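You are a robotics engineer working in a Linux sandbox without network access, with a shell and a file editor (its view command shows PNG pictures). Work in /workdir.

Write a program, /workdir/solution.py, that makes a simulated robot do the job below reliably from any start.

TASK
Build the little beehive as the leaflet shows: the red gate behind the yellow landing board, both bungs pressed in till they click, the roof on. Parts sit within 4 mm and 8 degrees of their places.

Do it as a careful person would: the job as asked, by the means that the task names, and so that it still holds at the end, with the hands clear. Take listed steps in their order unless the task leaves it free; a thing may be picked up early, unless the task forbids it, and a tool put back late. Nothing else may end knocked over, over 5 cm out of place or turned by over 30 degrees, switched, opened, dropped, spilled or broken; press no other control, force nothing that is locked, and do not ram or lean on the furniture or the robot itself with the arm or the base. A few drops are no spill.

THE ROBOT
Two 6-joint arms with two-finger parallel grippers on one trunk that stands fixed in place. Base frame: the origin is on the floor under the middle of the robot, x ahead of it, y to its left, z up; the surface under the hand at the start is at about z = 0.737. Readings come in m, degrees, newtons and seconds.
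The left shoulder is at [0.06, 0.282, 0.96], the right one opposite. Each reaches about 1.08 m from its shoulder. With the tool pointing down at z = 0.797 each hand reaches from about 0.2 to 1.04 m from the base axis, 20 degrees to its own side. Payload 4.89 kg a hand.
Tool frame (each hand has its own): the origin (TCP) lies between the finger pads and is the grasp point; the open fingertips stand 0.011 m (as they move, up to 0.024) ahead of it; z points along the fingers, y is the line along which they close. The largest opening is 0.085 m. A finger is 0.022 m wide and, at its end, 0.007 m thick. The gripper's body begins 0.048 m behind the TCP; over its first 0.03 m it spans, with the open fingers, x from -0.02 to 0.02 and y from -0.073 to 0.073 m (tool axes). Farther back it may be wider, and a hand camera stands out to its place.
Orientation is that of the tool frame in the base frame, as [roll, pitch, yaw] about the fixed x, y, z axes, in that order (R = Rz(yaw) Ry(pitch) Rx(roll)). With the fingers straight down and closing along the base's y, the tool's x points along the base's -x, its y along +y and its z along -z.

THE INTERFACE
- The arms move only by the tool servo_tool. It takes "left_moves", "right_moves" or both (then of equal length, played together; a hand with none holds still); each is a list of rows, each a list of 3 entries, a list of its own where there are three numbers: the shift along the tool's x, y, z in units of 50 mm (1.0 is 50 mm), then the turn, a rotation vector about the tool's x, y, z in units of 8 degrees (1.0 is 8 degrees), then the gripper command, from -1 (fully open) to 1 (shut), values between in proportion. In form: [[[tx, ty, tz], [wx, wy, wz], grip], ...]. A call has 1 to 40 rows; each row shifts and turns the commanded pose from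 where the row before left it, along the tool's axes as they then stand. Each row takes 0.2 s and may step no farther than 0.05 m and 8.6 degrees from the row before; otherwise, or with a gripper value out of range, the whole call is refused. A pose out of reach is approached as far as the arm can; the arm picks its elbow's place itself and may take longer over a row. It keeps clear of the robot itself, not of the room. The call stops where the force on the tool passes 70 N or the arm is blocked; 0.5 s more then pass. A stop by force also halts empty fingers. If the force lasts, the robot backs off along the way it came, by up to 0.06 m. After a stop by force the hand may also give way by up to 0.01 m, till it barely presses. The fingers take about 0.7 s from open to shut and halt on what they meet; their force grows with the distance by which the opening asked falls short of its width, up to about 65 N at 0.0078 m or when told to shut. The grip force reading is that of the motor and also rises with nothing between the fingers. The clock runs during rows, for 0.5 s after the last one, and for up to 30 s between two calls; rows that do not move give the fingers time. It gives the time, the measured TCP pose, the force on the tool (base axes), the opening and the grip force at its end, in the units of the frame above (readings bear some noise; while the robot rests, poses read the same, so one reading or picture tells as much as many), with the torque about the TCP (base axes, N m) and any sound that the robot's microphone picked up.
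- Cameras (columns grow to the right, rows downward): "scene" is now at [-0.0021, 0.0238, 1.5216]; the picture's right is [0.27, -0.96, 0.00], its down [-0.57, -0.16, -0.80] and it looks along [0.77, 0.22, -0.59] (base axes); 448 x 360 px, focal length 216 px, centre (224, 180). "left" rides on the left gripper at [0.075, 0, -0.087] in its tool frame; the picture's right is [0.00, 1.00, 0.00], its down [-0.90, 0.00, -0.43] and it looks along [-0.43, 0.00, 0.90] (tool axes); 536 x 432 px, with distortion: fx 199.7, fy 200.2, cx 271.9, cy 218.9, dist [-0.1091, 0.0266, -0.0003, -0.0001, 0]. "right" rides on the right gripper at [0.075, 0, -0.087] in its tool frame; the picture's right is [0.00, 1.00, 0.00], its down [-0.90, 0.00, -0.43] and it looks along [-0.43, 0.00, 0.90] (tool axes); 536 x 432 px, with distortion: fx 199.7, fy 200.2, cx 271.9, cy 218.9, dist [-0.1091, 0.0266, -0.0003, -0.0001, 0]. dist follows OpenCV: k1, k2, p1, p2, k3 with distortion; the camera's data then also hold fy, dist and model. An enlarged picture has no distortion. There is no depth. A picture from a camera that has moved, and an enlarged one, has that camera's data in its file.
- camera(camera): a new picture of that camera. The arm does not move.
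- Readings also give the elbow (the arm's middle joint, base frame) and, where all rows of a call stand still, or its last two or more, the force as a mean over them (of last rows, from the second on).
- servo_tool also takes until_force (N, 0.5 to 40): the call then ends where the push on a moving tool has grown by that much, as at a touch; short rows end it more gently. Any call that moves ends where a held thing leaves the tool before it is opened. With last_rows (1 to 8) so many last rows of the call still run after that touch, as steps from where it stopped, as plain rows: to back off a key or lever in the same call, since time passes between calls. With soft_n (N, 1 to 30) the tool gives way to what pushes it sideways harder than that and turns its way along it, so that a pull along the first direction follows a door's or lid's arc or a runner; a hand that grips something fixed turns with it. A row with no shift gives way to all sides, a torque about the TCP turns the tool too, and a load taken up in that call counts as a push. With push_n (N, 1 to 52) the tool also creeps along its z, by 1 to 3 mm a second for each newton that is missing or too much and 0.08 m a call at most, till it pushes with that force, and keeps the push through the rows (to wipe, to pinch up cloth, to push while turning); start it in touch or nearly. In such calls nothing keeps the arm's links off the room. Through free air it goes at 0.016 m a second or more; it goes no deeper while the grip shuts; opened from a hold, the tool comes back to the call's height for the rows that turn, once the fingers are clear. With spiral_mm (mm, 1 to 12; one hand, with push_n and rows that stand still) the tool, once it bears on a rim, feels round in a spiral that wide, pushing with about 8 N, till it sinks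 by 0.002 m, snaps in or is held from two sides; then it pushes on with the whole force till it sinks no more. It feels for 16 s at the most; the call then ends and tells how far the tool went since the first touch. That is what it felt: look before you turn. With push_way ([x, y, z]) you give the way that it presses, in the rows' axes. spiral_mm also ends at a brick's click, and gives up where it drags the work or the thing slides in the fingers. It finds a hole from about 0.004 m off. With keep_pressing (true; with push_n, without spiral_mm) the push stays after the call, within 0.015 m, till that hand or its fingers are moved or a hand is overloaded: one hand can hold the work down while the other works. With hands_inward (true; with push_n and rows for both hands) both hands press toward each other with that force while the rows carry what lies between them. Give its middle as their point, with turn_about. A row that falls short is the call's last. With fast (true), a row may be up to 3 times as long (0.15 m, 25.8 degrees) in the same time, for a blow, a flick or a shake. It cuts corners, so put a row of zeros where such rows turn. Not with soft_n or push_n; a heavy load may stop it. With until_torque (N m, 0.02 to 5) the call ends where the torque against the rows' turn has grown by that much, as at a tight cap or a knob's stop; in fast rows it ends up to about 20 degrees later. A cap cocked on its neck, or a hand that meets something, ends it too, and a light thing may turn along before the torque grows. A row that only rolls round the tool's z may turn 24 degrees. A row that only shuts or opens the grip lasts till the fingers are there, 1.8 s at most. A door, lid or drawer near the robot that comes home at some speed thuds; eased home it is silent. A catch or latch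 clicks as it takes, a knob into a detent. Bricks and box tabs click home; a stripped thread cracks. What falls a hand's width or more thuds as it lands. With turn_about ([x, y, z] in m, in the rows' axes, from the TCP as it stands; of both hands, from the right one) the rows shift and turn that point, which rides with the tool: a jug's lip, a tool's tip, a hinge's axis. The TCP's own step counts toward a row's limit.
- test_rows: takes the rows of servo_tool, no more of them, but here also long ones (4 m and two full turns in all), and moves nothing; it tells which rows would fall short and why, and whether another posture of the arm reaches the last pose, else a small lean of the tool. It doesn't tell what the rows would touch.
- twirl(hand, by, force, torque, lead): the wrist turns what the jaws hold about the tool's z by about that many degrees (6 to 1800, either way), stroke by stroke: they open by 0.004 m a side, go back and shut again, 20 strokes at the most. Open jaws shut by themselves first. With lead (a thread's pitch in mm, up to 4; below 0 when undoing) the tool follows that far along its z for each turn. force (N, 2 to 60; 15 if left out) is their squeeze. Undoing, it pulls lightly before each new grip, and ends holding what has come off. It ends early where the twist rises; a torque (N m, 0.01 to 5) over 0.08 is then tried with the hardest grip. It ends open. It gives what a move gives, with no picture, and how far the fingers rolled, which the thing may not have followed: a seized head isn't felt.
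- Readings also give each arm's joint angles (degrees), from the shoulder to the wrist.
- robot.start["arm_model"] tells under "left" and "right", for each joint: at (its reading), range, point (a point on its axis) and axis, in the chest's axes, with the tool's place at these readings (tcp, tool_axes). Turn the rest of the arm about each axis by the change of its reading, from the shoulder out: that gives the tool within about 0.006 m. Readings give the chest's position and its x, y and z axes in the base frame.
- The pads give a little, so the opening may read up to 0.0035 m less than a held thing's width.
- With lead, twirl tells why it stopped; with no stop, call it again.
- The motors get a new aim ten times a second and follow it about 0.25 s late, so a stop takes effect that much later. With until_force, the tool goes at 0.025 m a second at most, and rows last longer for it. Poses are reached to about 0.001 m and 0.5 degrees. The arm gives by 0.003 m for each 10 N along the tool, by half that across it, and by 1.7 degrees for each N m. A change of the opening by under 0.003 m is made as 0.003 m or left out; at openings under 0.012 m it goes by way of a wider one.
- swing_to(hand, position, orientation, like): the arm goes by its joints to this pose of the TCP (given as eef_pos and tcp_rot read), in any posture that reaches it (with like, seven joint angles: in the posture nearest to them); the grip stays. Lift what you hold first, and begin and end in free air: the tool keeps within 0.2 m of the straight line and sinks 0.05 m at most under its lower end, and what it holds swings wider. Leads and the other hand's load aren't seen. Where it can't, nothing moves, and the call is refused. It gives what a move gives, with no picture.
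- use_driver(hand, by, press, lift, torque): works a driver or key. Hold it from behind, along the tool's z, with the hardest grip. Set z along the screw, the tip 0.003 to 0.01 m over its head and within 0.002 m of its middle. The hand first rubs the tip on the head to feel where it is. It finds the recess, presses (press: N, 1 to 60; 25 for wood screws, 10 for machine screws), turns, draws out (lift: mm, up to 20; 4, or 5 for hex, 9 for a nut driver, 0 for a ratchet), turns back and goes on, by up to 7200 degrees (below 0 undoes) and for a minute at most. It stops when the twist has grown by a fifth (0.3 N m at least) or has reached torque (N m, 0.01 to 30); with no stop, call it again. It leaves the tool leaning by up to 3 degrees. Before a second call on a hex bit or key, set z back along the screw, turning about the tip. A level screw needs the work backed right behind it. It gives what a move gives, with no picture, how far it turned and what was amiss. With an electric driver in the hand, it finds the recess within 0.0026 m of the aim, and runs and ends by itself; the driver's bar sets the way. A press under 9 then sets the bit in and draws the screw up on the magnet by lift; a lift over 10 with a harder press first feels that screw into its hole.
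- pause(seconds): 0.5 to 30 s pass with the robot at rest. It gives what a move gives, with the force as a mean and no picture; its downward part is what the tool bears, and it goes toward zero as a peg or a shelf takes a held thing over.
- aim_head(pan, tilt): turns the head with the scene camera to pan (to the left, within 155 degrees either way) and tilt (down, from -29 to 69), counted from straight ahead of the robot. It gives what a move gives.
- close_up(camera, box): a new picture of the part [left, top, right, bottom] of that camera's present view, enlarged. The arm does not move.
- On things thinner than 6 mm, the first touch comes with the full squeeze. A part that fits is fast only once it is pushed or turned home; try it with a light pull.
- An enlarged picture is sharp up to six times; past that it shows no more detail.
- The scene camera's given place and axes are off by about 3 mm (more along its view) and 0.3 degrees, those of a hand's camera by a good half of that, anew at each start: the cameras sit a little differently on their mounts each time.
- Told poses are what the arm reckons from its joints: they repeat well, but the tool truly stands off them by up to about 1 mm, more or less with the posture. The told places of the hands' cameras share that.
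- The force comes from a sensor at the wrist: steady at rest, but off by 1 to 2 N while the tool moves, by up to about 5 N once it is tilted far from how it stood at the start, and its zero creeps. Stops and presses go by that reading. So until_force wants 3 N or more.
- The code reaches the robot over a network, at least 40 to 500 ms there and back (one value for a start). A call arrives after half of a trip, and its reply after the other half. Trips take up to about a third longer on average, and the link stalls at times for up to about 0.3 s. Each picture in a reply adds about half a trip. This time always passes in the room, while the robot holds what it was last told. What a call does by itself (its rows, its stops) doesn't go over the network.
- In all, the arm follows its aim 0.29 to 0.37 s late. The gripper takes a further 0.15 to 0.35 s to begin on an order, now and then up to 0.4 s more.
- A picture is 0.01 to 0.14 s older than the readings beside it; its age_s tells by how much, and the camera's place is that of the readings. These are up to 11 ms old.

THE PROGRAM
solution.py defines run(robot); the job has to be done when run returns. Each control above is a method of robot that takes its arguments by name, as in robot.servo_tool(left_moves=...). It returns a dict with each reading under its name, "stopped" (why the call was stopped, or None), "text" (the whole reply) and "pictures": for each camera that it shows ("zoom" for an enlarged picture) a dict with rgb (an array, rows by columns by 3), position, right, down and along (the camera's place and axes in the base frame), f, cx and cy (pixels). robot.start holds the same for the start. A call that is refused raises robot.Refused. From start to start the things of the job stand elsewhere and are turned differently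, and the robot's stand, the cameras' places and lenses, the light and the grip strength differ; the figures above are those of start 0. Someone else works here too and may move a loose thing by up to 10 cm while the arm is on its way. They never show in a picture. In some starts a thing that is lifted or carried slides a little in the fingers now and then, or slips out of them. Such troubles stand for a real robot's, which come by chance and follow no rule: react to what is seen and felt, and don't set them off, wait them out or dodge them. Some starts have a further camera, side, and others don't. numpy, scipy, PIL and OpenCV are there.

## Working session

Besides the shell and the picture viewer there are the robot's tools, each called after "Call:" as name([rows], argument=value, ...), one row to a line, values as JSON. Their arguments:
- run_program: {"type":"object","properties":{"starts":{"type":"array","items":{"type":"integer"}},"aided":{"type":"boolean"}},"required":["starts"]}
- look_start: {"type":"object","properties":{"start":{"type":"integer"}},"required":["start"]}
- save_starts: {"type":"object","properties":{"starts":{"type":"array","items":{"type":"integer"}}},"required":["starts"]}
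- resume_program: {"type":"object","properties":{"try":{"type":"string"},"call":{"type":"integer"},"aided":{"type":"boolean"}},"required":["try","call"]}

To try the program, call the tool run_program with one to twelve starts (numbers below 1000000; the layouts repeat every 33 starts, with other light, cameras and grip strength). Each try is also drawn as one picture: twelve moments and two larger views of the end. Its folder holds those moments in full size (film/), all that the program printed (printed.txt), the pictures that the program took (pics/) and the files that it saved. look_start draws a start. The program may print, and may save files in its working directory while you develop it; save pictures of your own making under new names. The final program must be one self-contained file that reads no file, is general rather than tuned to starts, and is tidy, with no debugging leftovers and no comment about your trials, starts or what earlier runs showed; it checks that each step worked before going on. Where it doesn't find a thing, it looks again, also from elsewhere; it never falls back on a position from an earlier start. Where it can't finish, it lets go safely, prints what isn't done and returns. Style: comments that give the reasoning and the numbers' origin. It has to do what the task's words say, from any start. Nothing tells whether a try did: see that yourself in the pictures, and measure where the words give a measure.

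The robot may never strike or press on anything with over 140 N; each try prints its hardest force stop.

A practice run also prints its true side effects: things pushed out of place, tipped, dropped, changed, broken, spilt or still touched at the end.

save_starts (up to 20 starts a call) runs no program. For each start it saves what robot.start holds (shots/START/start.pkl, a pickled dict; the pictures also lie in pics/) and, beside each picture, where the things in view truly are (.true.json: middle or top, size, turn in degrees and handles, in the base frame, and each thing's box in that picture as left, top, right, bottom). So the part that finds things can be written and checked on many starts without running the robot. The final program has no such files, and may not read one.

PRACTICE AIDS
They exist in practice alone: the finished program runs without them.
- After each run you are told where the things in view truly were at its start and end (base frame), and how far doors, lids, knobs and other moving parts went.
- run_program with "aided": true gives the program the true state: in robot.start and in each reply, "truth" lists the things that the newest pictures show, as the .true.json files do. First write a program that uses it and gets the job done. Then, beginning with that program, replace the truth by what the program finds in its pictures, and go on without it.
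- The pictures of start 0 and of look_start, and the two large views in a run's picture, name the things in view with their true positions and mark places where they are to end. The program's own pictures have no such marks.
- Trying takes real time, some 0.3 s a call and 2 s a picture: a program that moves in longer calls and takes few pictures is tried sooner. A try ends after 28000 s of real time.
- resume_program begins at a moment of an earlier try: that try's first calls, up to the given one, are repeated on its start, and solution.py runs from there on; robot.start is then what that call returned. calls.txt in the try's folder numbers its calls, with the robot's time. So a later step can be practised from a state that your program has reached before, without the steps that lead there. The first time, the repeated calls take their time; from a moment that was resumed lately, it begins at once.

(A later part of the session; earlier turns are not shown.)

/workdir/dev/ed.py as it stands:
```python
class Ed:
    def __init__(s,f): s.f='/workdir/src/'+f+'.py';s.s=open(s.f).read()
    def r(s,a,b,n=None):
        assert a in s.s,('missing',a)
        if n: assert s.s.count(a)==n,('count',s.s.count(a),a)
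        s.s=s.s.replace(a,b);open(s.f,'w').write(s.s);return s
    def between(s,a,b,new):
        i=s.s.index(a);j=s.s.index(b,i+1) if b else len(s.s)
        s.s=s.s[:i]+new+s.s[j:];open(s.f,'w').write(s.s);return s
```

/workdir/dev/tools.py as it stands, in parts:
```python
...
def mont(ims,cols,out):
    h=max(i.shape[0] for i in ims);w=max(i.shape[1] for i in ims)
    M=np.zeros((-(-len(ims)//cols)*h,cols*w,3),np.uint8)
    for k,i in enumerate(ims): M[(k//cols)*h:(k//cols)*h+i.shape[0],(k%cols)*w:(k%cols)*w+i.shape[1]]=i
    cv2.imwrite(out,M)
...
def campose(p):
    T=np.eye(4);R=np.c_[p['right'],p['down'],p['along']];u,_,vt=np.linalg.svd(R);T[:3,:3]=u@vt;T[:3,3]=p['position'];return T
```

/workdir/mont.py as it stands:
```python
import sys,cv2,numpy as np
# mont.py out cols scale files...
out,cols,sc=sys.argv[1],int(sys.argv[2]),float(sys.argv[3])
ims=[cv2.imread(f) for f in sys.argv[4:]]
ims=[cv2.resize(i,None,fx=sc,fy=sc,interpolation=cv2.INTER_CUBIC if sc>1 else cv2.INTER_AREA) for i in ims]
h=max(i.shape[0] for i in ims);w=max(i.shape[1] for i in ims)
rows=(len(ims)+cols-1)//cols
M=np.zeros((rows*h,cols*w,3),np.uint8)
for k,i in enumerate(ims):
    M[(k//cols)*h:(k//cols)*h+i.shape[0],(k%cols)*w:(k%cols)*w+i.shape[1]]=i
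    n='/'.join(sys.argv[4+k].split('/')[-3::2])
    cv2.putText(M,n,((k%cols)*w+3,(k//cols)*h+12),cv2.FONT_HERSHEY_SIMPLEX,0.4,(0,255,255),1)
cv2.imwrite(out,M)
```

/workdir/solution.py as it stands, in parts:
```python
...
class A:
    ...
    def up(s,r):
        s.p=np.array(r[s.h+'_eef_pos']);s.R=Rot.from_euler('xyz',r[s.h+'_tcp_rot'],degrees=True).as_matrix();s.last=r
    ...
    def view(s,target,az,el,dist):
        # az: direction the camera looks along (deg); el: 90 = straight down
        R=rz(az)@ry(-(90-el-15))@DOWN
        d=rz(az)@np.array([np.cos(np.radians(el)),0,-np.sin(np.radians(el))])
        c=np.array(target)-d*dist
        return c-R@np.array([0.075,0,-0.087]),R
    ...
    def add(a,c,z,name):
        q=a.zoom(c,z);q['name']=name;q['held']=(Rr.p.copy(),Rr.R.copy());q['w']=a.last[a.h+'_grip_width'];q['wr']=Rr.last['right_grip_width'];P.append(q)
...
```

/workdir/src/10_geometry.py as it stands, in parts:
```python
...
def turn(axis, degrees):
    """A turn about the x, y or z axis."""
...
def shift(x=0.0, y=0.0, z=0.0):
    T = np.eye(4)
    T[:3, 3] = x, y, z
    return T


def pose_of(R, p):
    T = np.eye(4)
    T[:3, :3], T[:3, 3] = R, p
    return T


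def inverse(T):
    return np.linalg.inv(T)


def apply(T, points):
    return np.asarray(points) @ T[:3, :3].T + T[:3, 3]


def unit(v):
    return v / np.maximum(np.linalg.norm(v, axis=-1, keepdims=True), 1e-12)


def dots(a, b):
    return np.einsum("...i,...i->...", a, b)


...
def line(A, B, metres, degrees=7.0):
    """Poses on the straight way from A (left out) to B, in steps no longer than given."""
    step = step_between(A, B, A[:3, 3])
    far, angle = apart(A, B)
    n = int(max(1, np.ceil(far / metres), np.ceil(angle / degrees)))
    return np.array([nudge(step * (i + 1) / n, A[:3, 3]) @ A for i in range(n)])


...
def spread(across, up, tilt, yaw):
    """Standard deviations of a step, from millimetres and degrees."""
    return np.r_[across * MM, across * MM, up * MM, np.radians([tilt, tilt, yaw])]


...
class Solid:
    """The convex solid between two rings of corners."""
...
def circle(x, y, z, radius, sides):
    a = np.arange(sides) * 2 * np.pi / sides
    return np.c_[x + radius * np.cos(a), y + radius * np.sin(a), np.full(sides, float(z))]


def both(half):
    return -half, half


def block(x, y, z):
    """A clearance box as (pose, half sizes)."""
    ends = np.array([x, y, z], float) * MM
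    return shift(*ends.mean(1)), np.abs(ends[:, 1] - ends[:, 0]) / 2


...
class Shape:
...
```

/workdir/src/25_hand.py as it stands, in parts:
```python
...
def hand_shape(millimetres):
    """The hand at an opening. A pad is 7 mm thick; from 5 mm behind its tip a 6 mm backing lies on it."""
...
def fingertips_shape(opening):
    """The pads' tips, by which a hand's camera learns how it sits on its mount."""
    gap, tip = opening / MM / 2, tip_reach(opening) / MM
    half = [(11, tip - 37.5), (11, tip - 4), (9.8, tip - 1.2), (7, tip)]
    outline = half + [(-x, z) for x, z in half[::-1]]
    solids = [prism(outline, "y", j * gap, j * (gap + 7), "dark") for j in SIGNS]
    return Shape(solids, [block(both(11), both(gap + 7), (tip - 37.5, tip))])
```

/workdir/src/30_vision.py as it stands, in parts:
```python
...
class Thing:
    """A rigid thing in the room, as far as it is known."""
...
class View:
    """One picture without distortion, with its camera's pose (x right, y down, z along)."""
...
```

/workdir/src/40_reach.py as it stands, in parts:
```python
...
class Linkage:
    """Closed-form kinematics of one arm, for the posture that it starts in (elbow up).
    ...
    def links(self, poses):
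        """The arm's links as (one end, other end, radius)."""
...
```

```bash
cd /workdir && cat dev/dims.py | head -60; ls shots/0 shots/0/pics; cat shots/0/pics/*scene*.true.json | head -c 2500; python3 -c "
import pickle
s=pickle.load(open('shots/0/start.pkl','rb'))
print(s.keys()); print({k:[kk for kk in v] for k,v in s['pictures'].items()})
for i in range(20):
    s=pickle.load(open(f'shots/{i}/start.pkl','rb')); print(i,list(s['pictures']), s['pictures']['scene']['rgb'].shape, round(s['pictures']['scene']['f']), s['left_eef_pos'], s['right_eef_pos'], s.get('head pan, tilt'))
"
```

```text
import sys,pickle,time;sys.path.insert(0,'dev')
from tools import *
for f in('10_geometry','20_parts','25_hand','30_vision'):exec(open(f'src/{f}.py').read())
rng=np.random.default_rng(0)
def faces(things,views,others,sym=(0,1)):
    # joint solve: face offsets + per-view pose
    keys={};rows=[]
    for vi,v in enumerate(views):
      for ti,t in enumerate(things):
        for o in outlines([t],[v],others):
            m,tr=o.match(0.0008);s=t.shape
            for k,i in enumerate(o.index):
                if tr[k]<0.15 or s.kinds[i] in(SMOOTH,):continue
                na,nb=s.normals_a[i],s.normals_b[i];pl=t.pose[:3,:3].T@o.plane[k]
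                c=np.linalg.lstsq(np.c_[na,nb],pl,rcond=None)[0];ent=[]
                for n,cc in((na,c[0]),(nb,c[1])):
                    if s.kinds[i]==RIM and n is nb:
                        big=abs(s.points[i][1])<0.03
                        ent+=[(keys.setdefault((t.name,'hole r',big),len(keys)),cc)]+[(keys.setdefault((t.name,'hole'+'xy'[a],big),len(keys)),cc*n[a]*np.sign(s.points[i][a])) for a in((0,) if big else(0,1))];continue
                    d=n@s.points[i];nn=n.copy()
                    for a in sym:
                        if s.points[i][a]<0: nn[a]*=-1
                    a=np.abs(nn).argmax()
                    key=(t.name,'-+'[int(nn[a]>0)]+'xyz'[a],round(d*1000*np.sign(nn[a]),1)) if abs(nn[a])>0.9999 else (t.name,str(nn.round(2)+0),round(d*1000,1))
                    if t.name=='bung' and a<2:key=(t.name,'r',round(d*1000))
                    ent.append((keys.setdefault(key,len(keys)),cc))
                rows.append((vi,ti,o.rates(things[0].middle)[k],ent,m[k],tr[k]*o.weights[k]/((0.4/o.scale[k])**2+1e-8)))
    K=len(keys);nv=len(views);N=K+6*nv+6*len(things)
    A=np.zeros((len(rows),N));b=np.zeros(len(rows));w=b.copy()
    for r,(vi,ti,J,ent,m,ww) in enumerate(rows):
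        for k,c in ent:A[r,k]+=c
        A[r,K+6*vi:K+6*vi+6]=J;A[r,K+6*(nv+ti):K+6*(nv+ti)+6]=J;b[r]=m;w[r]=ww
    pr=np.r_[np.full(K,1e-3),np.tile(spread(.5,.5,.1,.1),nv),np.tile(spread(2,2,1,1),len(things))];ww=w
    for it in range(6):
        x=np.linalg.solve(A.T@(A*ww[:,None])+np.diag(pr**-2.),A.T@(ww*b));ww=w/(1+((A@x-b)/0.0003)**2)
        pr[:K]=np.maximum(np.abs(x[:K]),0.0002)*1.5
    last=None
    for key,k in sorted(keys.items()):
        n=(np.abs(A[:,k])>0.3).sum()
        if n>=4 and abs(x[k])>TH:
            if key[0]!=last:print('\n',key[0],end=': ');last=key[0]
            v=x[k]*1000
            print(f"{key[1]}{key[2]}->{key[2]+(-v if key[1][0]=='-' or key[1]=='hole r' else v):.2f}({n})",end=' ')
TH=0.00017
if __name__=='__main__':
    P,T=pickle.load(open('runs/004_start16/survey.pkl','rb'))
    V=[View(p,campose(p),spread(1.5,1.5,0.15,0.15)) for p in P]
    z=0.733
    W=shift(0.581,-0.195,z)@turn('z',-97);F=shift(0.897,-0.057,z)@turn('z',-85);G=shift(0.559,0.061,z)@turn('z',-86)@shift(0,0.009,0)
    fr=frame_shape();ew=end_wall_shape()
    groups={'hive':[Thing('floor',floor_shape(),shift(0.71,0.097,z)@turn('z',-89)@shift(0,0.015,0))],
     'crown':[Thing('crown',crown_shape(),shift(0.6,0.442,z)@turn('z',-89))],
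     'roof':[Thing('roof',roof_shape(),shift(0.789,0.466,z)@turn('z',-87))],
     'bung':[Thing('bung',bung_shape(),shift(0.624,0.274,z))],
     'gate':[Thing('gate',gate_shape(),G@place(z=8)),Thing('stand',stand_shape(),G)],
     'walls':[Thing('lw',long_wall_shape(False),W@place(0,0,8)),Thing('lw',long_wall_shape(True),W@place(0,-45,8)),Thing('end',ew,W@place(-68,45,8,90)),Thing('end',ew,W@place(68,45,8,90)),Thing('wrack',wall_rack_shape(),W)],
     'frames':[Thing('frack',frame_rack_shape(),F)]+[Thing(n,s,F@place(x,0,126)) for n,s,x in zip(['frame']*5+['exc','feed'],[fr]*5+[excluder_shape(),feeder_shape()],RACK_NOTCHES)]}
    allt=[t for g in groups.values() for t in g]
    ims=[]
    for name in sys.argv[1].split(','):
shots/0:
pics
start.pkl

shots/0/pics:
000_left.json
000_left.png
000_left.true.json
000_right.json
000_right.png
000_right.true.json
000_scene.json
000_scene.png
000_scene.true.json
{"time_s": 0.0, "things": [{"name": "hive floor", "centre": [0.782, 0.174, 0.808], "size": [0.256, 0.18, 0.142], "yaw": -88.0, "tilt": 0, "foot_top_z": [0.737, 0.879], "box": [208, 176, 266, 223]}, {"name": "end wall", "centre": [0.682, -0.053, 0.802], "size": [0.104, 0.01, 0.115], "yaw": -79.0, "tilt": 0, "foot_top_z": [0.745, 0.86], "box": [269, 215, 297, 233]}, {"name": "end wall", "centre": [0.707, -0.186, 0.802], "size": [0.104, 0.01, 0.115], "yaw": -79.0, "tilt": 0, "foot_top_z": [0.745, 0.86], "box": [302, 217, 331, 228]}, {"name": "plain long wall", "centre": [0.651, -0.128, 0.802], "size": [0.21, 0.01, 0.115], "yaw": -79.0, "tilt": 0, "foot_top_z": [0.745, 0.86], "box": [273, 223, 331, 241]}, {"name": "numbered long wall", "centre": [0.602, -0.137, 0.802], "size": [0.21, 0.018, 0.115], "yaw": -79.0, "tilt": 0, "foot_top_z": [0.745, 0.86], "box": [274, 232, 335, 253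]}, {"name": "entrance gate", "centre": [0.637, 0.066, 0.79], "size": [0.044, 0.022, 0.09], "yaw": -68.0, "tilt": 1, "foot_top_z": [0.745, 0.835], "box": [248, 220, 259, 231]}, {"name": "wax frame", "centre": [0.889, -0.007, 0.814], "size": [0.016, 0.131, 0.098], "yaw": -91.0, "tilt": 0, "foot_top_z": [0.765, 0.863], "box": [273, 177, 280, 207]}, {"name": "wax frame", "centre": [0.888, -0.041, 0.814], "size": [0.016, 0.131, 0.098], "yaw": -91.0, "tilt": 0, "foot_top_z": [0.765, 0.863], "box": [279, 178, 287, 208]}, {"name": "wax frame", "centre": [0.888, -0.075, 0.814], "size": [0.016, 0.131, 0.098], "yaw": -91.0, "tilt": 0, "foot_top_z": [0.765, 0.863], "box": [286, 180, 294, 209]}, {"name": "wax frame", "centre": [0.887, -0.109, 0.814], "size": [0.016, 0.131, 0.098], "yaw": -91.0, "tilt": 0, "foot_top_z": [0.765, 0.863], "box": [293, 181, 301, 211]}, {"name": "wax frame", "centre": [0.887, -0.143, 0.814], "size": [0.016, 0.131, 0.098], "yaw": -91.0, "tilt": 0, "foot_top_z": [0.765, 0.863], "box": [300, 182, 308, 212]}, {"name": "queen excluder", "centre": [0.886, -0.175, 0.808], "size": [0.006, 0.131, 0.11], "yaw": -91.0, "tilt": 0, "foot_top_z": [0.753, 0.863], "box": [307, 183, 314, 214]}, {"name": "syrup feeder", "centre": [0.886, -0.215, 0.814], "size": [0.034, 0.131, 0.098], "yaw": -91.0, "tilt": 0, "foot_top_z": [0.765, 0.863], "box": [313, 184, 324, 214]}, {"name": "crown board", "centre": [0.592, 0.485, 0.749], "size": [0.256, 0.15, 0.024], "yaw": -84.0, "tilt": 0, "foot_top_z": [0.737, 0.761], "box": [130, 210, 194, 242]}, {"name": "hive roof", "centre": [0.824, 0.52, 0.778], dict_keys(['stopped', 'text', 't', 'left_eef_pos', 'left_tcp_rot', 'left_force', 'left_wrist_torque', 'left_grip_width', 'left_gripper_force', 'left_joint angles', 'left_elbow', 'right_eef_pos',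 'right_tcp_rot', 'right_force', 'right_wrist_torque', 'right_grip_width', 'right_gripper_force', 'right_joint angles', 'right_elbow', 'chest position', 'chest axes', 'head pan, tilt', 'pictures', 'arm_model'])
{'scene': ['position', 'right', 'down', 'along', 'f', 'cx', 'cy', 'age_s', 'rgb'], 'right': ['position', 'right', 'down', 'along', 'f', 'cx', 'cy', 'fy', 'dist', 'model', 'age_s', 'rgb'], 'left': ['position', 'right', 'down', 'along', 'f', 'cx', 'cy', 'fy', 'dist', 'model', 'age_s', 'rgb']}
0 ['scene', 'right', 'left'] (360, 448, 3) 216 [0.5351, 0.2851, 1.0013] [0.5272, -0.1908, 1.0769] [15.8, 36.5]
1 ['scene', 'right', 'left'] (360, 448, 3) 217 [0.5513, 0.3077, 1.0575] [0.6129, -0.2489, 1.0924] [14.8, 44.7]
2 ['scene', 'right', 'left'] (360, 448, 3) 182 [0.5387, 0.2855, 1.004] [0.6003, -0.2492, 1.0964] [16.6, 44.9]
3 ['scene', 'right', 'left'] (360, 448, 3) 168 [0.5077, 0.2374, 1.0448] [0.5025, -0.2483, 1.0387] [7.9, 47.1]
4 ['scene', 'right', 'left'] (360, 448, 3) 168 [0.5957, 0.2703, 1.0942] [0.5521, -0.2365, 1.1] [12.5, 46.4]
5 ['scene', 'right', 'left'] (360, 448, 3) 186 [0.503, 0.2473, 1.1106] [0.6334, -0.2295, 1.0784] [8.1, 43.6]
6 ['scene', 'right', 'left'] (360, 448, 3) 212 [0.6196, 0.361, 1.1068] [0.5133, -0.2234, 1.1085] [15.0, 44.3]
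7 ['scene', 'right', 'left'] (360, 448, 3) 175 [0.5095, 0.2339, 1.0605] [0.525, -0.1972, 1.0352] [12.9, 48.8]
8 ['scene', 'right', 'left'] (360, 448, 3) 192 [0.5743, 0.1729, 1.0413] [0.5024, -0.2494, 1.1098] [7.7, 38.8]
9 ['scene', 'right', 'left'] (360, 448, 3) 228 [0.592, 0.3079, 1.0698] [0.6684, -0.2965, 1.0133] [14.2, 42.7]
10 ['scene', 'right', 'left'] (360, 448, 3) 220 [0.5732, 0.2307, 1.1137] [0.6885, -0.391, 1.0667] [7.7, 44.3]
11 ['scene', 'right', 'left'] (360, 448, 3) 203 [0.591, 0.1517, 1.0989] [0.7082, -0.36, 1.0221] [4.3, 45.0]
12 ['scene', 'right', 'left'] (360, 448, 3) 179 [0.5297, 0.1822, 1.0893] [0.5959, -0.3241, 1.0866] [12.0, 33.9]
13 ['scene', 'right', 'left'] (360, 448, 3) 198 [0.6091, 0.1797, 1.0554] [0.5302, -0.3376, 1.026] [11.4, 47.7]
14 ['scene', 'right', 'left'] (360, 448, 3) 181 [0.6109, 0.2969, 1.0203] [0.5266, -0.2909, 1.075] [14.8, 38.2]
15 ['scene', 'right', 'left'] (360, 448, 3) 174 [0.6516, 0.2485, 1.0826] [0.6447, -0.3362, 1.0418] [9.9, 46.5]
16 ['scene', 'right', 'left'] (360, 448, 3) 184 [0.5304, 0.1794, 1.0819] [0.6246, -0.2904, 1.102] [8.0, 45.1]
17 ['scene', 'right', 'left'] (360, 448, 3) 208 [0.6485, 0.2081, 1.0227] [0.5015, -0.2502, 1.095] [2.2, 43.4]
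18 ['scene', 'right', 'left'] (360, 448, 3) 182 [0.5165, 0.2189, 1.1106] [0.6059, -0.3256, 1.0736] [11.1, 48.8]
19 ['scene', 'right', 'left'] (360, 448, 3) 194 [0.5382, 0.4192, 1.0391] [0.542, -0.1429, 1.1046] [18.2, 45.0]
```

View /workdir/start0/pics/000_scene.png

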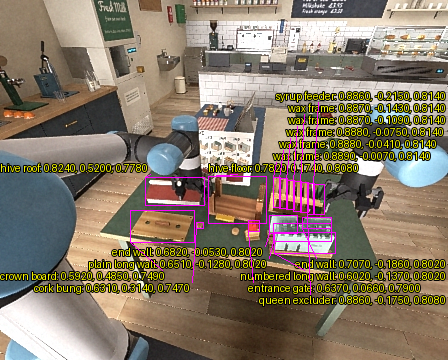

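```bash
cd /workdir && ls runs/003_start2 runs/003_start2/pics runs/005_start12/pics | head -90 | tr '\n' ' '; cat runs/003_start2/calls.txt | cut -c1-200 | head -30
```

```text
runs/003_start2: calls.txt film film.png pics printed.txt solution.py  runs/003_start2/pics: 000_left.json 000_left.png 000_right.json 000_right.png 000_scene.json 000_scene.png 002_zoom.json 002_zoom.png 003_zoom.json 003_zoom.png  runs/005_start12/pics: 000_left.json 000_left.png 000_right.json 000_right.png 000_scene.json 000_scene.png 022_zoom.json 022_zoom.png 029_zoom.json 029_zoom.png 030_right.json 030_right.png 034_zoom.json 034_zoom.png 043_zoom.json 043_zoom.png 055_zoom.json 055_zoom.png 062_zoom.json 062_zoom.png 067_zoom.json 067_zoom.png 1 2.7 s servo_tool
2 2.8 s close_up
3 2.9 s close_up
```

```bash
cd /workdir && cat runs/003_start2/solution.py; python3 mont.py tmp/m.png 4 0.9 runs/003_start{2,3,6,7,14,19}/pics/00[23]_zoom.png; cat runs/003_start2/pics/002_zoom.json
```

```text
import numpy as np
def proj(p,X):
    d=np.array(X)-np.array(p['position'])
    z=d@np.array(p['along'])
    return p['cx']+p['f']*(d@np.array(p['right']))/z,p['cy']+p['f']*(d@np.array(p['down']))/z
def run(robot):
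    T={t['name']:t for t in robot.start['truth']}
    r=robot.servo_tool(left_moves=[[[0.4,0.7,-0.2],[0,0,0],-1]]*10,right_moves=[[[0.4,-0.6,-0.2],[0,0,0],-1]]*10)
    print(r['text'], r.keys(), list(r['pictures']))
    p=robot.start['pictures']['scene']
    u,v=proj(p,T['entrance gate']['centre'])
    r=robot.close_up(camera="scene",box=[int(u-25),int(v-20),int(u+25),int(v+20)])
    c=T['hive floor']['centre']
    u,v=proj(p,[c[0]+0.27,c[1]+0.12,0.88])
    r=robot.close_up(camera="scene",box=[int(u-45),int(v-36),int(u+45),int(v+36)])
    print(r['text'], r.keys(), {k:v for k,v in r['pictures']['zoom'].items() if k!='rgb'})
{"position": [-0.0079, 0.0234, 1.5092], "right": [0.286, -0.9582, 0.0], "down": [-0.6759, -0.2017, -0.7088], "along": [0.6792, 0.2027, -0.7054], "f": 1633.1, "cx": 197.1, "cy": -8.2, "age_s": 0.028}
```

View /workdir/tmp/m.png

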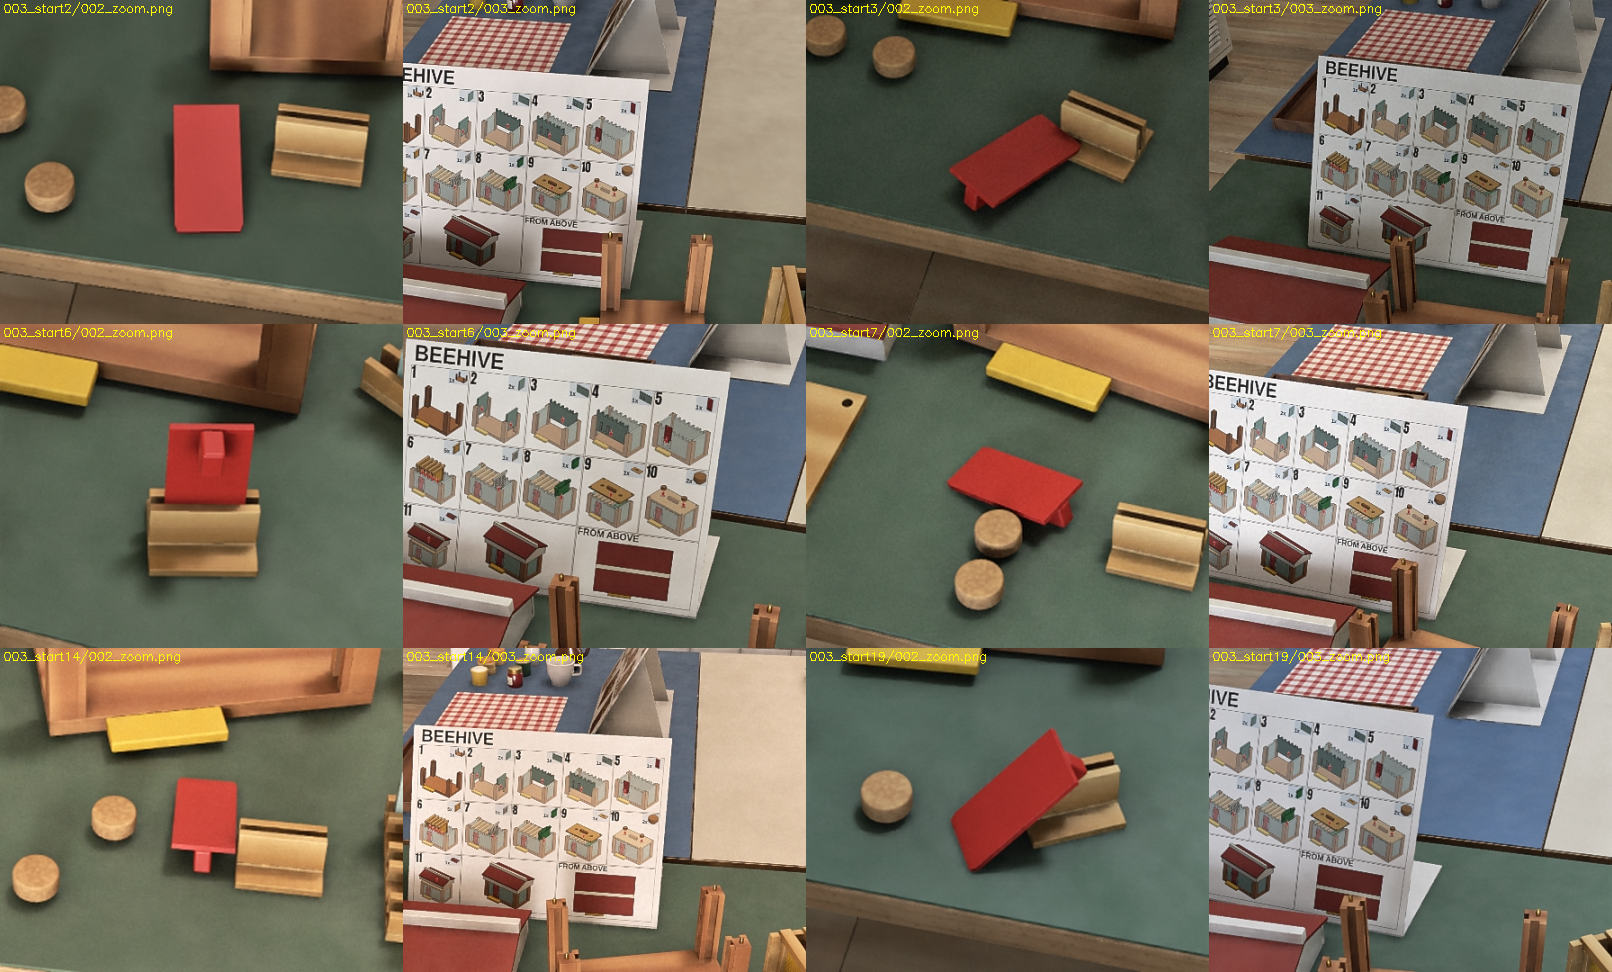

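```bash
cd /workdir && python3 - <<'E'
import pickle,sys,numpy as np
sys.path.insert(0,'dev')
from tools import *
exec(open('src/10_geometry.py').read())
for i in range(0,20,3):
    s=pickle.load(open(f'shots/{i}/start.pkl','rb'))
    for h in('left',):
        T=pose_of(Rotation.from_euler('xyz',s[h+'_tcp_rot'],degrees=True).as_matrix(),s[h+'_eef_pos'])
        p=s['pictures'][h];M=inverse(T)@campose(p)
        print(i,M[:3,3]*1000,M[:3,2]*100,p['f'],p['fy'],p['cx'],p['cy'],p['dist'],p['model'],p['rgb'].shape,s['chest position'])
print(s['arm_model']['left'])
E
grep -h -v "^zoom" runs/006_start16/log.txt | cut -c1-330 | sed -n '18,26p'
```

```text
0 [ 75.1   -0.69 -87.4 ] [-43.06  -0.03  90.26] 199.7 200.2 271.9 218.9 [-0.11  0.03 -0.   -0.    0.  ] radial (432, 536, 3) [-0.0001, 0.0, 0.9599]
3 [ 75.15  -1.17 -87.23] [-43.11  -0.29  90.23] 199.7 200.2 271.9 218.9 [-0.11  0.03 -0.   -0.    0.  ] radial (432, 536, 3) [-0.0001, 0.0001, 0.9598]
6 [ 75.45  -0.9  -87.27] [-43.08  -0.03  90.25] 199.7 200.2 271.9 218.9 [-0.11  0.03 -0.   -0.    0.  ] radial (432, 536, 3) [-0.0001, 0.0, 0.9602]
9 [ 75.25  -0.8  -87.27] [-43.13  -0.21  90.22] 199.7 200.2 271.9 218.9 [-0.11  0.03 -0.   -0.    0.  ] radial (432, 536, 3) [0.0002, 0.0001, 0.96]
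12 [ 75.3  -0.7 -87.2] [-43.25   0.05  90.16] 199.7 200.2 271.9 218.9 [-0.11  0.03 -0.   -0.    0.  ] radial (432, 536, 3) [0.0001, 0.0, 0.9599]
15 [ 75.4  -1.  -87.1] [-43.17   0.08  90.2 ] 199.7 200.2 271.9 218.9 [-0.11  0.03 -0.   -0.    0.  ] radial (432, 536, 3) [0.0001, -0.0, 0.9599]
18 [ 75.5   -0.97 -87.5 ] [-42.99  -0.02  90.29] 199.7 200.2 271.9 218.9 [-0.11  0.03 -0.   -0.    0.  ] radial (432, 536, 3) [-0.0001, 0.0, 0.96]
{'at': [8.2, -1.37, 0.0, 96.06, 94.64, 89.98, 8.27], 'range': [[-170.0, 170.0], [-95.0, 112.0], [0.0, 0.0], [2.0, 164.0], [-66.0, 273.0], [-170.0, 170.0], [-175.0, 175.0]], 'point': [[0.06, 0.42, 0.0], [0.0403, 0.2834, 0.0], [0.0403, 0.2834, 0.0], [0.049, 0.4145, 0.4249], [0.4357, 0.3588, 0.3928], [0.4175, 0.2331, 0.3928], [0.5164, 0.2188, 0.2928]], 'axis': [[0.0, 0.0, -1.0], [0.1426, 0.9898, 0.0], [0.0, 0.0, 0.0], [0.1426, 0.9898, 0.0], [-0.1426, -0.9898, 0.0], [0.9898, -0.1426, -0.0008], [0.0008, 0.0002, 1.0]], 'slides': [False, False, False, False, False, False, False], 'tcp': [0.5163, 0.2188, 0.1507], 'tool_axes': [[-1.0, -0.0012, 0.0008], [-0.0012, 1.0, -0.0002], [-0.0008, -0.0002, -1.0]]}
right t 39.5 to [ 0.536  -0.1895  0.86  ] err mm [-0.1702 -0.4125  0.3   ] deg [-0.  -0.1 -0.2] F [0.4, -0.8, 0.2] T [0.12, 0.02, 0.01] w 0.01 48.7 None []
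right t 43.3 to [ 0.536  -0.1895  1.    ] err mm [-0.4702 -0.2125 -0.1   ] deg [-0.  -0.1 -0.2] F [0.7, -0.6, -1.4] T [0.07, 0.1, -0.03] w 0.01 48.9 None []
right t 46.7 to [ 0.55 -0.1   1.15] err mm [ 0.1 -0.4 -1.1] deg [ 0.1 -0.2 -0.1] F [0.1, -0.6, -1.2] T [0.07, 0.0, -0.02] w 0.01 48.5 None []
left t 48.7 to [0.55   0.0466 1.1499] err mm [-0.3     0.047  -0.3272] deg [ 0.11  0.1  -0.05] F [0.3, -2.0, -0.5] T [-0.05, -0.01, -0.12] w 0.0851 0.0 None []
right t 52.6 to [ 0.55 -0.1   1.15] err mm [ 0.3 -0.4 -1.5] deg [-0.1 -0.2 -0. ] F [0.5, -0.3, -1.3] T [0.02, 0.05, -0.01] w 0.01 48.6 None []
left t 54.3 to [0.55   0.1166 1.1499] err mm [ 0.2     0.147  -0.3272] deg [ 0.1 -0.   0. ] F [0.7, -2.4, -0.4] T [-0.02, 0.0, -0.18] w 0.0851 0.1 None []
right t 57.5 to [ 0.55 -0.1   1.15] err mm [-0.3 -0.2 -1. ] deg [-0.  -0.2 -0.2] F [-0.2, -0.7, -1.3] T [0.09, -0.04, -0.02] w 0.01 48.8 None []
left t 58.9 to [0.55   0.1166 1.1499] err mm [ 0.2    -0.253  -0.4272] deg [ 0.1  -0.   -0.03] F [0.7, -2.2, -0.4] T [-0.02, 0.01, -0.18] w 0.0851 0.1 None []
left t 60.5 to [0.55   0.1966 1.1499] err mm [-0.6    -0.553  -0.3272] deg [0. 0. 0.] F [0.3, -2.5, -0.6] T [-0.06, -0.02, -0.11] w 0.0851 0.1 None []
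```

```bash
cd /workdir && cat > src/60_robot.py <<'E'


# ----------------------------------------------------------------------------
# The robot: cameras and arms
# ----------------------------------------------------------------------------

class Setback(Exception):
    """A step did not work out; the job looks again and plans anew."""


def told_pose(picture):
    axes = np.c_[picture["right"], picture["down"], picture["along"]]
    return pose_of(Rotation.from_matrix(axes).as_matrix(), picture["position"])


class Camera:
    SHARPEST = 6  # enlargement past which no detail is gained

    def __init__(self, body, name, doubt, arm=None):
        picture = body.robot.start["pictures"][name]
        self.body, self.name, self.doubt, self.arm = body, name, doubt, arm
        self.size = np.array(picture["rgb"].shape[1::-1])
        self.f, self.centre = picture["f"], np.array([picture["cx"], picture["cy"]])
        self.k1, self.k2 = picture.get("dist", (0, 0))[:2]
        self.mount = inverse(self.holder) @ told_pose(picture)

    @property
    def holder(self):
        return self.arm.pose if self.arm else np.eye(4)

    @property
    def pose(self):
        return self.holder @ self.mount

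    def adopt(self, view, doubt):
        """Take over the corrected pose of a view that was taken from where the camera is now."""
        self.mount, self.doubt = inverse(self.holder) @ view.pose, doubt

    def pixels(self, points):
        local = apply(inverse(self.pose), points)
        flat = local[:, :2] / np.maximum(local[:, 2:], 0.02)
        r2 = np.minimum(dots(flat, flat), 4)[:, None]
        return np.clip(flat * (1 + self.k1 * r2 + self.k2 * r2 ** 2) * self.f + self.centre, 0, self.size)

    def look(self, points, tiles=1):
        """An enlarged view that holds the points, put together from tiles x tiles pictures."""
        pixels = self.pixels(points)
        low, high = pixels.min(0), pixels.max(0)
        share = np.clip(1.1 * ((high - low) / self.size).max(), tiles / self.SHARPEST, 1)
        size = (share * self.size / tiles).astype(int)
        corner = np.clip((low + high - tiles * size) / 2, 0, self.size - tiles * size).astype(int)
        pictures = [[self._enlarge(corner + size * (i, j), size) for i in range(tiles)] for j in range(tiles)]
        whole = dict(pictures[0][0], rgb=np.vstack([np.hstack([p["rgb"] for p in row]) for row in pictures]))
        return View(whole, self.pose, self.doubt.copy(), self.body.visible_parts(self.arm))

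    def _enlarge(self, corner, size):
        edges = [int(v) for v in (*corner, *(corner + size))]
        return self.body.robot.close_up(camera=self.name, box=edges)["pictures"]["zoom"]


@functools.lru_cache(maxsize=None)
def rod_shape(length, radius):
    return Shape([Solid(circle(0, 0, -radius, radius, 8), circle(0, 0, length + radius, radius, 8), "white")],
                 [block(both(radius), both(radius), (-radius, length + radius))], with_edges=False)


class Arm:
    STRIDE = 45 * MM  # a row may be 50 mm long

    def __init__(self, body, side):
        self.body, self.side = body, side
        start = body.robot.start
        self.linkage = Linkage(np.add(start["chest position"], start["arm_model"][side]["point"][0]))
        self.outward = np.sign(self.linkage.base[1])
        self.held = self.hold = None  # the part in the fingers, and its pose in the tool frame
        self.read(start)
        self.asked = WIDEST
        self.camera = Camera(body, side, spread(2, 2, 0.2, 0.2), self)

    def read(self, reply):
        self.pose = pose_of(Rotation.from_euler("xyz", reply[self.side + "_tcp_rot"], degrees=True).as_matrix(),
                            reply[self.side + "_eef_pos"])
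        self.force = np.array(reply[self.side + "_force"])
        self.opening = float(np.clip(reply[self.side + "_grip_width"], 0, WIDEST))
        if self.held:
            self.held.pose = self.pose @ self.hold

    def hand(self):
        return Thing("hand", hand_shape(round(self.opening / MM)), self.pose)

    def limbs(self, pose=None):
        things = []
        for a, b, radius in self.linkage.links(self.pose if pose is None else pose):
            things.append(Thing("link", rod_shape(round(np.linalg.norm(b - a) / MM), round(radius / MM)),
                                pose_of(frame_along(b - a), a)))
        return things

    def follow(self, poses, rest=0, **options):
        """Lead the tool through the poses, then let it rest for some rows. Returns the last reply.

        Rows count from the measured pose, so that the arm's steady sag does not add up.
        """
        steps = inverse(np.array([self.pose, *poses])[:-1]) @ np.reshape(poses, (-1, 4, 4))
        grip = float(1 - 2 * self.asked / WIDEST)
        rows = [[(T[:3, 3] / 0.05).tolist(), (Rotation.from_matrix(T[:3, :3]).as_rotvec(degrees=True) / 8).tolist(), grip]
                for T in steps] + [[[0, 0, 0], [0, 0, 0], grip]] * rest
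        for first in range(0, len(rows), 40):
            reply = self.body.hear(self.body.robot.servo_tool(**{self.side + "_moves": rows[first:first + 40]}, **options))
            if reply["stopped"]:
                break
        return reply

    def set_fingers(self, opening):
        self.asked = float(np.clip(opening, 0, WIDEST))
        return self.follow([], rest=3)


class Body:
    """The robot's arms and cameras."""

    def __init__(self, robot):
        self.robot = robot
        self.arms = [Arm(self, "left"), Arm(self, "right")]
        self.head = Camera(self, "scene", spread(4, 4, 0.35, 0.35))

    def hear(self, reply):
        for arm in self.arms:
            arm.read(reply)
        return reply

    def other(self, arm):
        return self.arms[arm is self.arms[0]]

    def visible_parts(self, seen_from):
        """The parts of the robot that may hide something from a hand's camera, or from the head's."""
        return [part for arm in self.arms for part in [arm.hand()] + ([] if arm is seen_from else arm.limbs())]
E
python3 - <<'E'
import sys;sys.path.insert(0,'/workdir/dev')
from ed import Ed
Ed('10_geometry').r('''def nudge(step, pivot):''','''def frame_along(z, x=(0.6, 0.8, 0.01)):
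    """A rotation matrix with this z axis, and its x axis as near as may be to the one given."""
    z = unit(np.asarray(z, float))
    y = unit(np.cross(z, x))
    return np.c_[np.cross(y, z), y, z]


def nudge(step, pivot):''')
E
cat > dev/build.py <<'E'
import sys,glob
# build.py [extra files...] : src/*.py + extras -> solution.py
s=''.join(open(f).read() for f in sorted(glob.glob('/workdir/src/*.py')))
for f in sys.argv[1:]: s+='\n\n'+open(f).read()
open('/workdir/solution.py','w').write(s)
compile(s,'solution.py','exec')
print(len(s.splitlines()),'lines')
E
cat > dev/x_collect.py <<'E'
import pickle
def run(robot):
    b=Body(robot);D={'views':{}}
    def keep(n,v):
        D['views'][n]=dict(rgb=v.rgb.astype(np.uint8),f=v.f,cx=v.centre[0]+.5,cy=v.centre[1]+.5,pose=v.pose,arms=[(a.pose,a.opening) for a in b.arms])
    for a in b.arms:
        a.asked=0.06
        T=shift(0.3,0.72*a.outward,1.15)@turn('z',0)@turn('y',180)
        a.follow(line(a.pose,T,0.045),rest=2)
    for a in b.arms:
        keep('tips'+a.side,a.camera.look(apply(a.pose,fingertips_shape(a.opening).corners)))
    keep('over',b.head.look(np.array([(x,y,z) for x in(0.4,1.2) for y in(-0.5,0.8) for z in (0.74,)]+[(1.2,0.2,1.05)]),2))
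    pickle.dump(D,open('data.pkl','wb'))
E
python3 dev/build.py dev/x_collect.py
```

```text
1045 lines
```

Call:
run_program(starts=[0,3])

```text
start 0: the program ran to its end; ended at 10 s after 8 calls; force stops 0; side effects: none; picture: runs/007_start0/film.png
truly, at the start (base frame, m): hive floor middle [0.782, 0.174, 0.808], turned -88.0 degrees; end wall middle [0.682, -0.053, 0.802], turned -79.0 degrees; end wall middle [0.707, -0.186, 0.802], turned -79.0 degrees; plain long wall middle [0.651, -0.128, 0.802], turned -79.0 degrees; numbered long wall middle [0.602, -0.137, 0.802], turned -79.0 degrees; entrance gate middle [0.637, 0.066, 0.79], turned -68.0 degrees; wax frame middle [0.889, -0.007, 0.814], turned -91.0 degrees; wax frame middle [0.888, -0.041, 0.814], turned -91.0 degrees; wax frame middle [0.888, -0.075, 0.814], turned -91.0 degrees; wax frame middle [0.887, -0.109, 0.814], turned -91.0 degrees; wax frame middle [0.887, -0.143, 0.814], turned -91.0 degrees; queen excluder middle [0.886, -0.175, 0.808], turned -91.0 degrees; syrup feeder middle [0.886, -0.215, 0.814], turned -91.0 degrees; crown board middle [0.592, 0.485, 0.749], turned -84.0 degrees; hive roof middle [0.824, 0.52, 0.778], turned -79.0 degrees; cork bung middle [0.631, 0.314, 0.747], turned -86.0 degrees
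truly, at the end (base frame, m): hive floor middle [0.782, 0.174, 0.808], turned -88.0 degrees; end wall middle [0.682, -0.053, 0.802], turned -79.0 degrees; end wall middle [0.707, -0.186, 0.802], turned -79.0 degrees; plain long wall middle [0.651, -0.128, 0.802], turned -79.0 degrees; numbered long wall middle [0.602, -0.137, 0.802], turned -79.0 degrees; entrance gate middle [0.637, 0.066, 0.79], turned -68.0 degrees; wax frame middle [0.889, -0.007, 0.814], turned -91.0 degrees; wax frame middle [0.888, -0.041, 0.814], turned -91.0 degrees; wax frame middle [0.888, -0.075, 0.814], turned -91.0 degrees; wax frame middle [0.887, -0.109, 0.814], turned -91.0 degrees; wax frame middle [0.887, -0.143, 0.814], turned -91.0 degrees; queen excluder middle [0.886, -0.175, 0.808], turned -91.0 degrees; syrup feeder middle [0.886, -0.215, 0.814], turned -91.0 degrees; crown board middle [0.592, 0.485, 0.749], turned -84.0 degrees; hive roof middle [0.824, 0.52, 0.778], turned -79.0 degrees; cork bung middle [0.631, 0.314, 0.747], turned -86.0 degrees

start 3: the program ran to its end; ended at 11 s after 8 calls; force stops 0; side effects: none; picture: runs/007_start3/film.png
truly, at the start (base frame, m): hive floor middle [0.782, 0.125, 0.801], turned -94.0 degrees; end wall middle [0.633, -0.114, 0.796], turned -102.0 degrees; end wall middle [0.605, -0.247, 0.796], turned -102.0 degrees; plain long wall middle [0.575, -0.172, 0.796], turned -102.0 degrees; numbered long wall middle [0.527, -0.162, 0.796], turned -102.0 degrees; entrance gate middle [0.571, 0.104, 0.737], turned -127.0 degrees; wax frame middle [0.782, -0.102, 0.807], turned -66.0 degrees; wax frame middle [0.796, -0.133, 0.807], turned -66.0 degrees; wax frame middle [0.809, -0.164, 0.807],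 turned -66.0 degrees; wax frame middle [0.823, -0.196, 0.807], turned -66.0 degrees; wax frame middle [0.837, -0.227, 0.807], turned -66.0 degrees; queen excluder middle [0.849, -0.256, 0.801], turned -66.0 degrees; syrup feeder middle [0.865, -0.293, 0.807], turned -66.0 degrees; crown board middle [0.662, 0.457, 0.742], turned -96.0 degrees; hive roof middle [0.861, 0.423, 0.772], turned -97.0 degrees; cork bung middle [0.67, 0.267, 0.74], turned -96.0 degrees
truly, at the end (base frame, m): hive floor middle [0.782, 0.125, 0.801], turned -94.0 degrees; end wall middle [0.633, -0.114, 0.796], turned -102.0 degrees; end wall middle [0.605, -0.247, 0.796], turned -102.0 degrees; plain long wall middle [0.575, -0.172, 0.796], turned -102.0 degrees; numbered long wall middle [0.527, -0.162, 0.796], turned -102.0 degrees; entrance gate middle [0.571, 0.104, 0.737], turned -127.0 degrees; wax frame middle [0.782, -0.102, 0.807], turned -66.0 degrees; wax frame middle [0.796, -0.133, 0.807], turned -66.0 degrees; wax frame middle [0.809, -0.164, 0.807], turned -66.0 degrees; wax frame middle [0.823, -0.196, 0.807], turned -66.0 degrees; wax frame middle [0.837, -0.227, 0.807], turned -66.0 degrees; queen excluder middle [0.849, -0.256, 0.801], turned -66.0 degrees; syrup feeder middle [0.865, -0.293, 0.807], turned -66.0 degrees; crown board middle [0.662, 0.457, 0.742], turned -96.0 degrees; hive roof middle [0.861, 0.423, 0.772], turned -97.0 degrees; cork bung middle [0.67, 0.267, 0.74], turned -96.0 degrees
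```

```bash
cd /workdir && python3 - <<'E'
import pickle,sys;sys.path.insert(0,'dev')
from tools import *
ims=[]
for s in(0,3):
    D=pickle.load(open(f'runs/007_start{s}/data.pkl','rb'))['views']
    ims.append(D['over']['rgb'][:,:,::-1]);print(D['over']['f'],D['over']['rgb'].shape)
mont(ims,2,'tmp/m.png')
E
cat runs/007_start0/pics/00[5678]_zoom.json | sed 's/.*"f"/f/' | cut -c1-100; for f in runs/007_start0/pics/00[5678]_zoom.json; do sed 's/.*"f"/f/' $f; echo; done
```

```text
508.5 (720, 896, 3)
539.6 (720, 896, 3)
f: 508.5, "cx": 384.0, "cy": -63.5, "age_s": 0.117}
f: 570.3, "cx": 273.9, "cy": 45.4, "age_s": 0.122}
f: 508.5, "cx": 384.0, "cy": 296.5, "age_s": 0.108}
f: 508.5, "cx": -63.1, "cy": 296.5, "age_s": 0.132}
f: 508.5, "cx": 384.0, "cy": -63.5, "age_s": 0.117}
```

View /workdir/tmp/m.png

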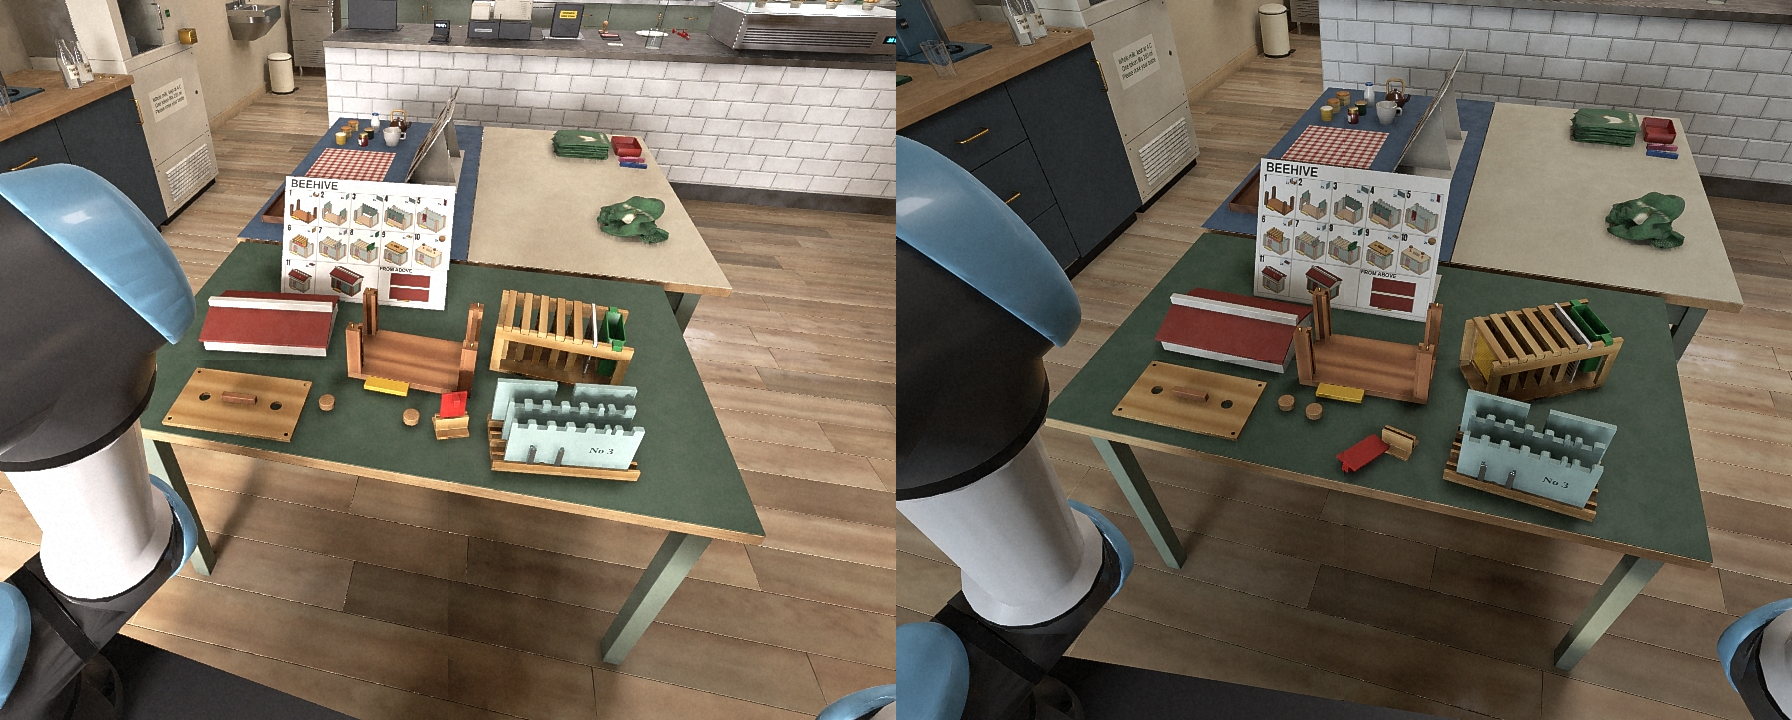

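```bash
cd /workdir && python3 - <<'E'
import sys;sys.path.insert(0,'/workdir/dev')
from ed import Ed
Ed('60_robot').between('        pictures = [[self._enlarge','    def _enlarge','''        first, *rest = (self._enlarge(corner + size * tile, size) for tile in np.ndindex(tiles, tiles))
        whole = np.tile(first["rgb"], (tiles, tiles, 1))
        for picture in rest:
            offset = np.float32([[1, 0, first["cx"] - picture["cx"]], [0, 1, first["cy"] - picture["cy"]]])
            cv2.warpAffine(picture["rgb"], offset, whole.shape[1::-1], whole, borderMode=cv2.BORDER_TRANSPARENT)
        return View(dict(first, rgb=whole), self.pose, self.doubt.copy(), self.body.visible_parts(self.arm))

''')
E
sed -i 's/shift(0.3,0.72\*a.outward,1.15)/shift(0.5,0.55*a.outward,1.15)/' dev/x_collect.py; python3 dev/build.py dev/x_collect.py
```

```text
1048 lines
```

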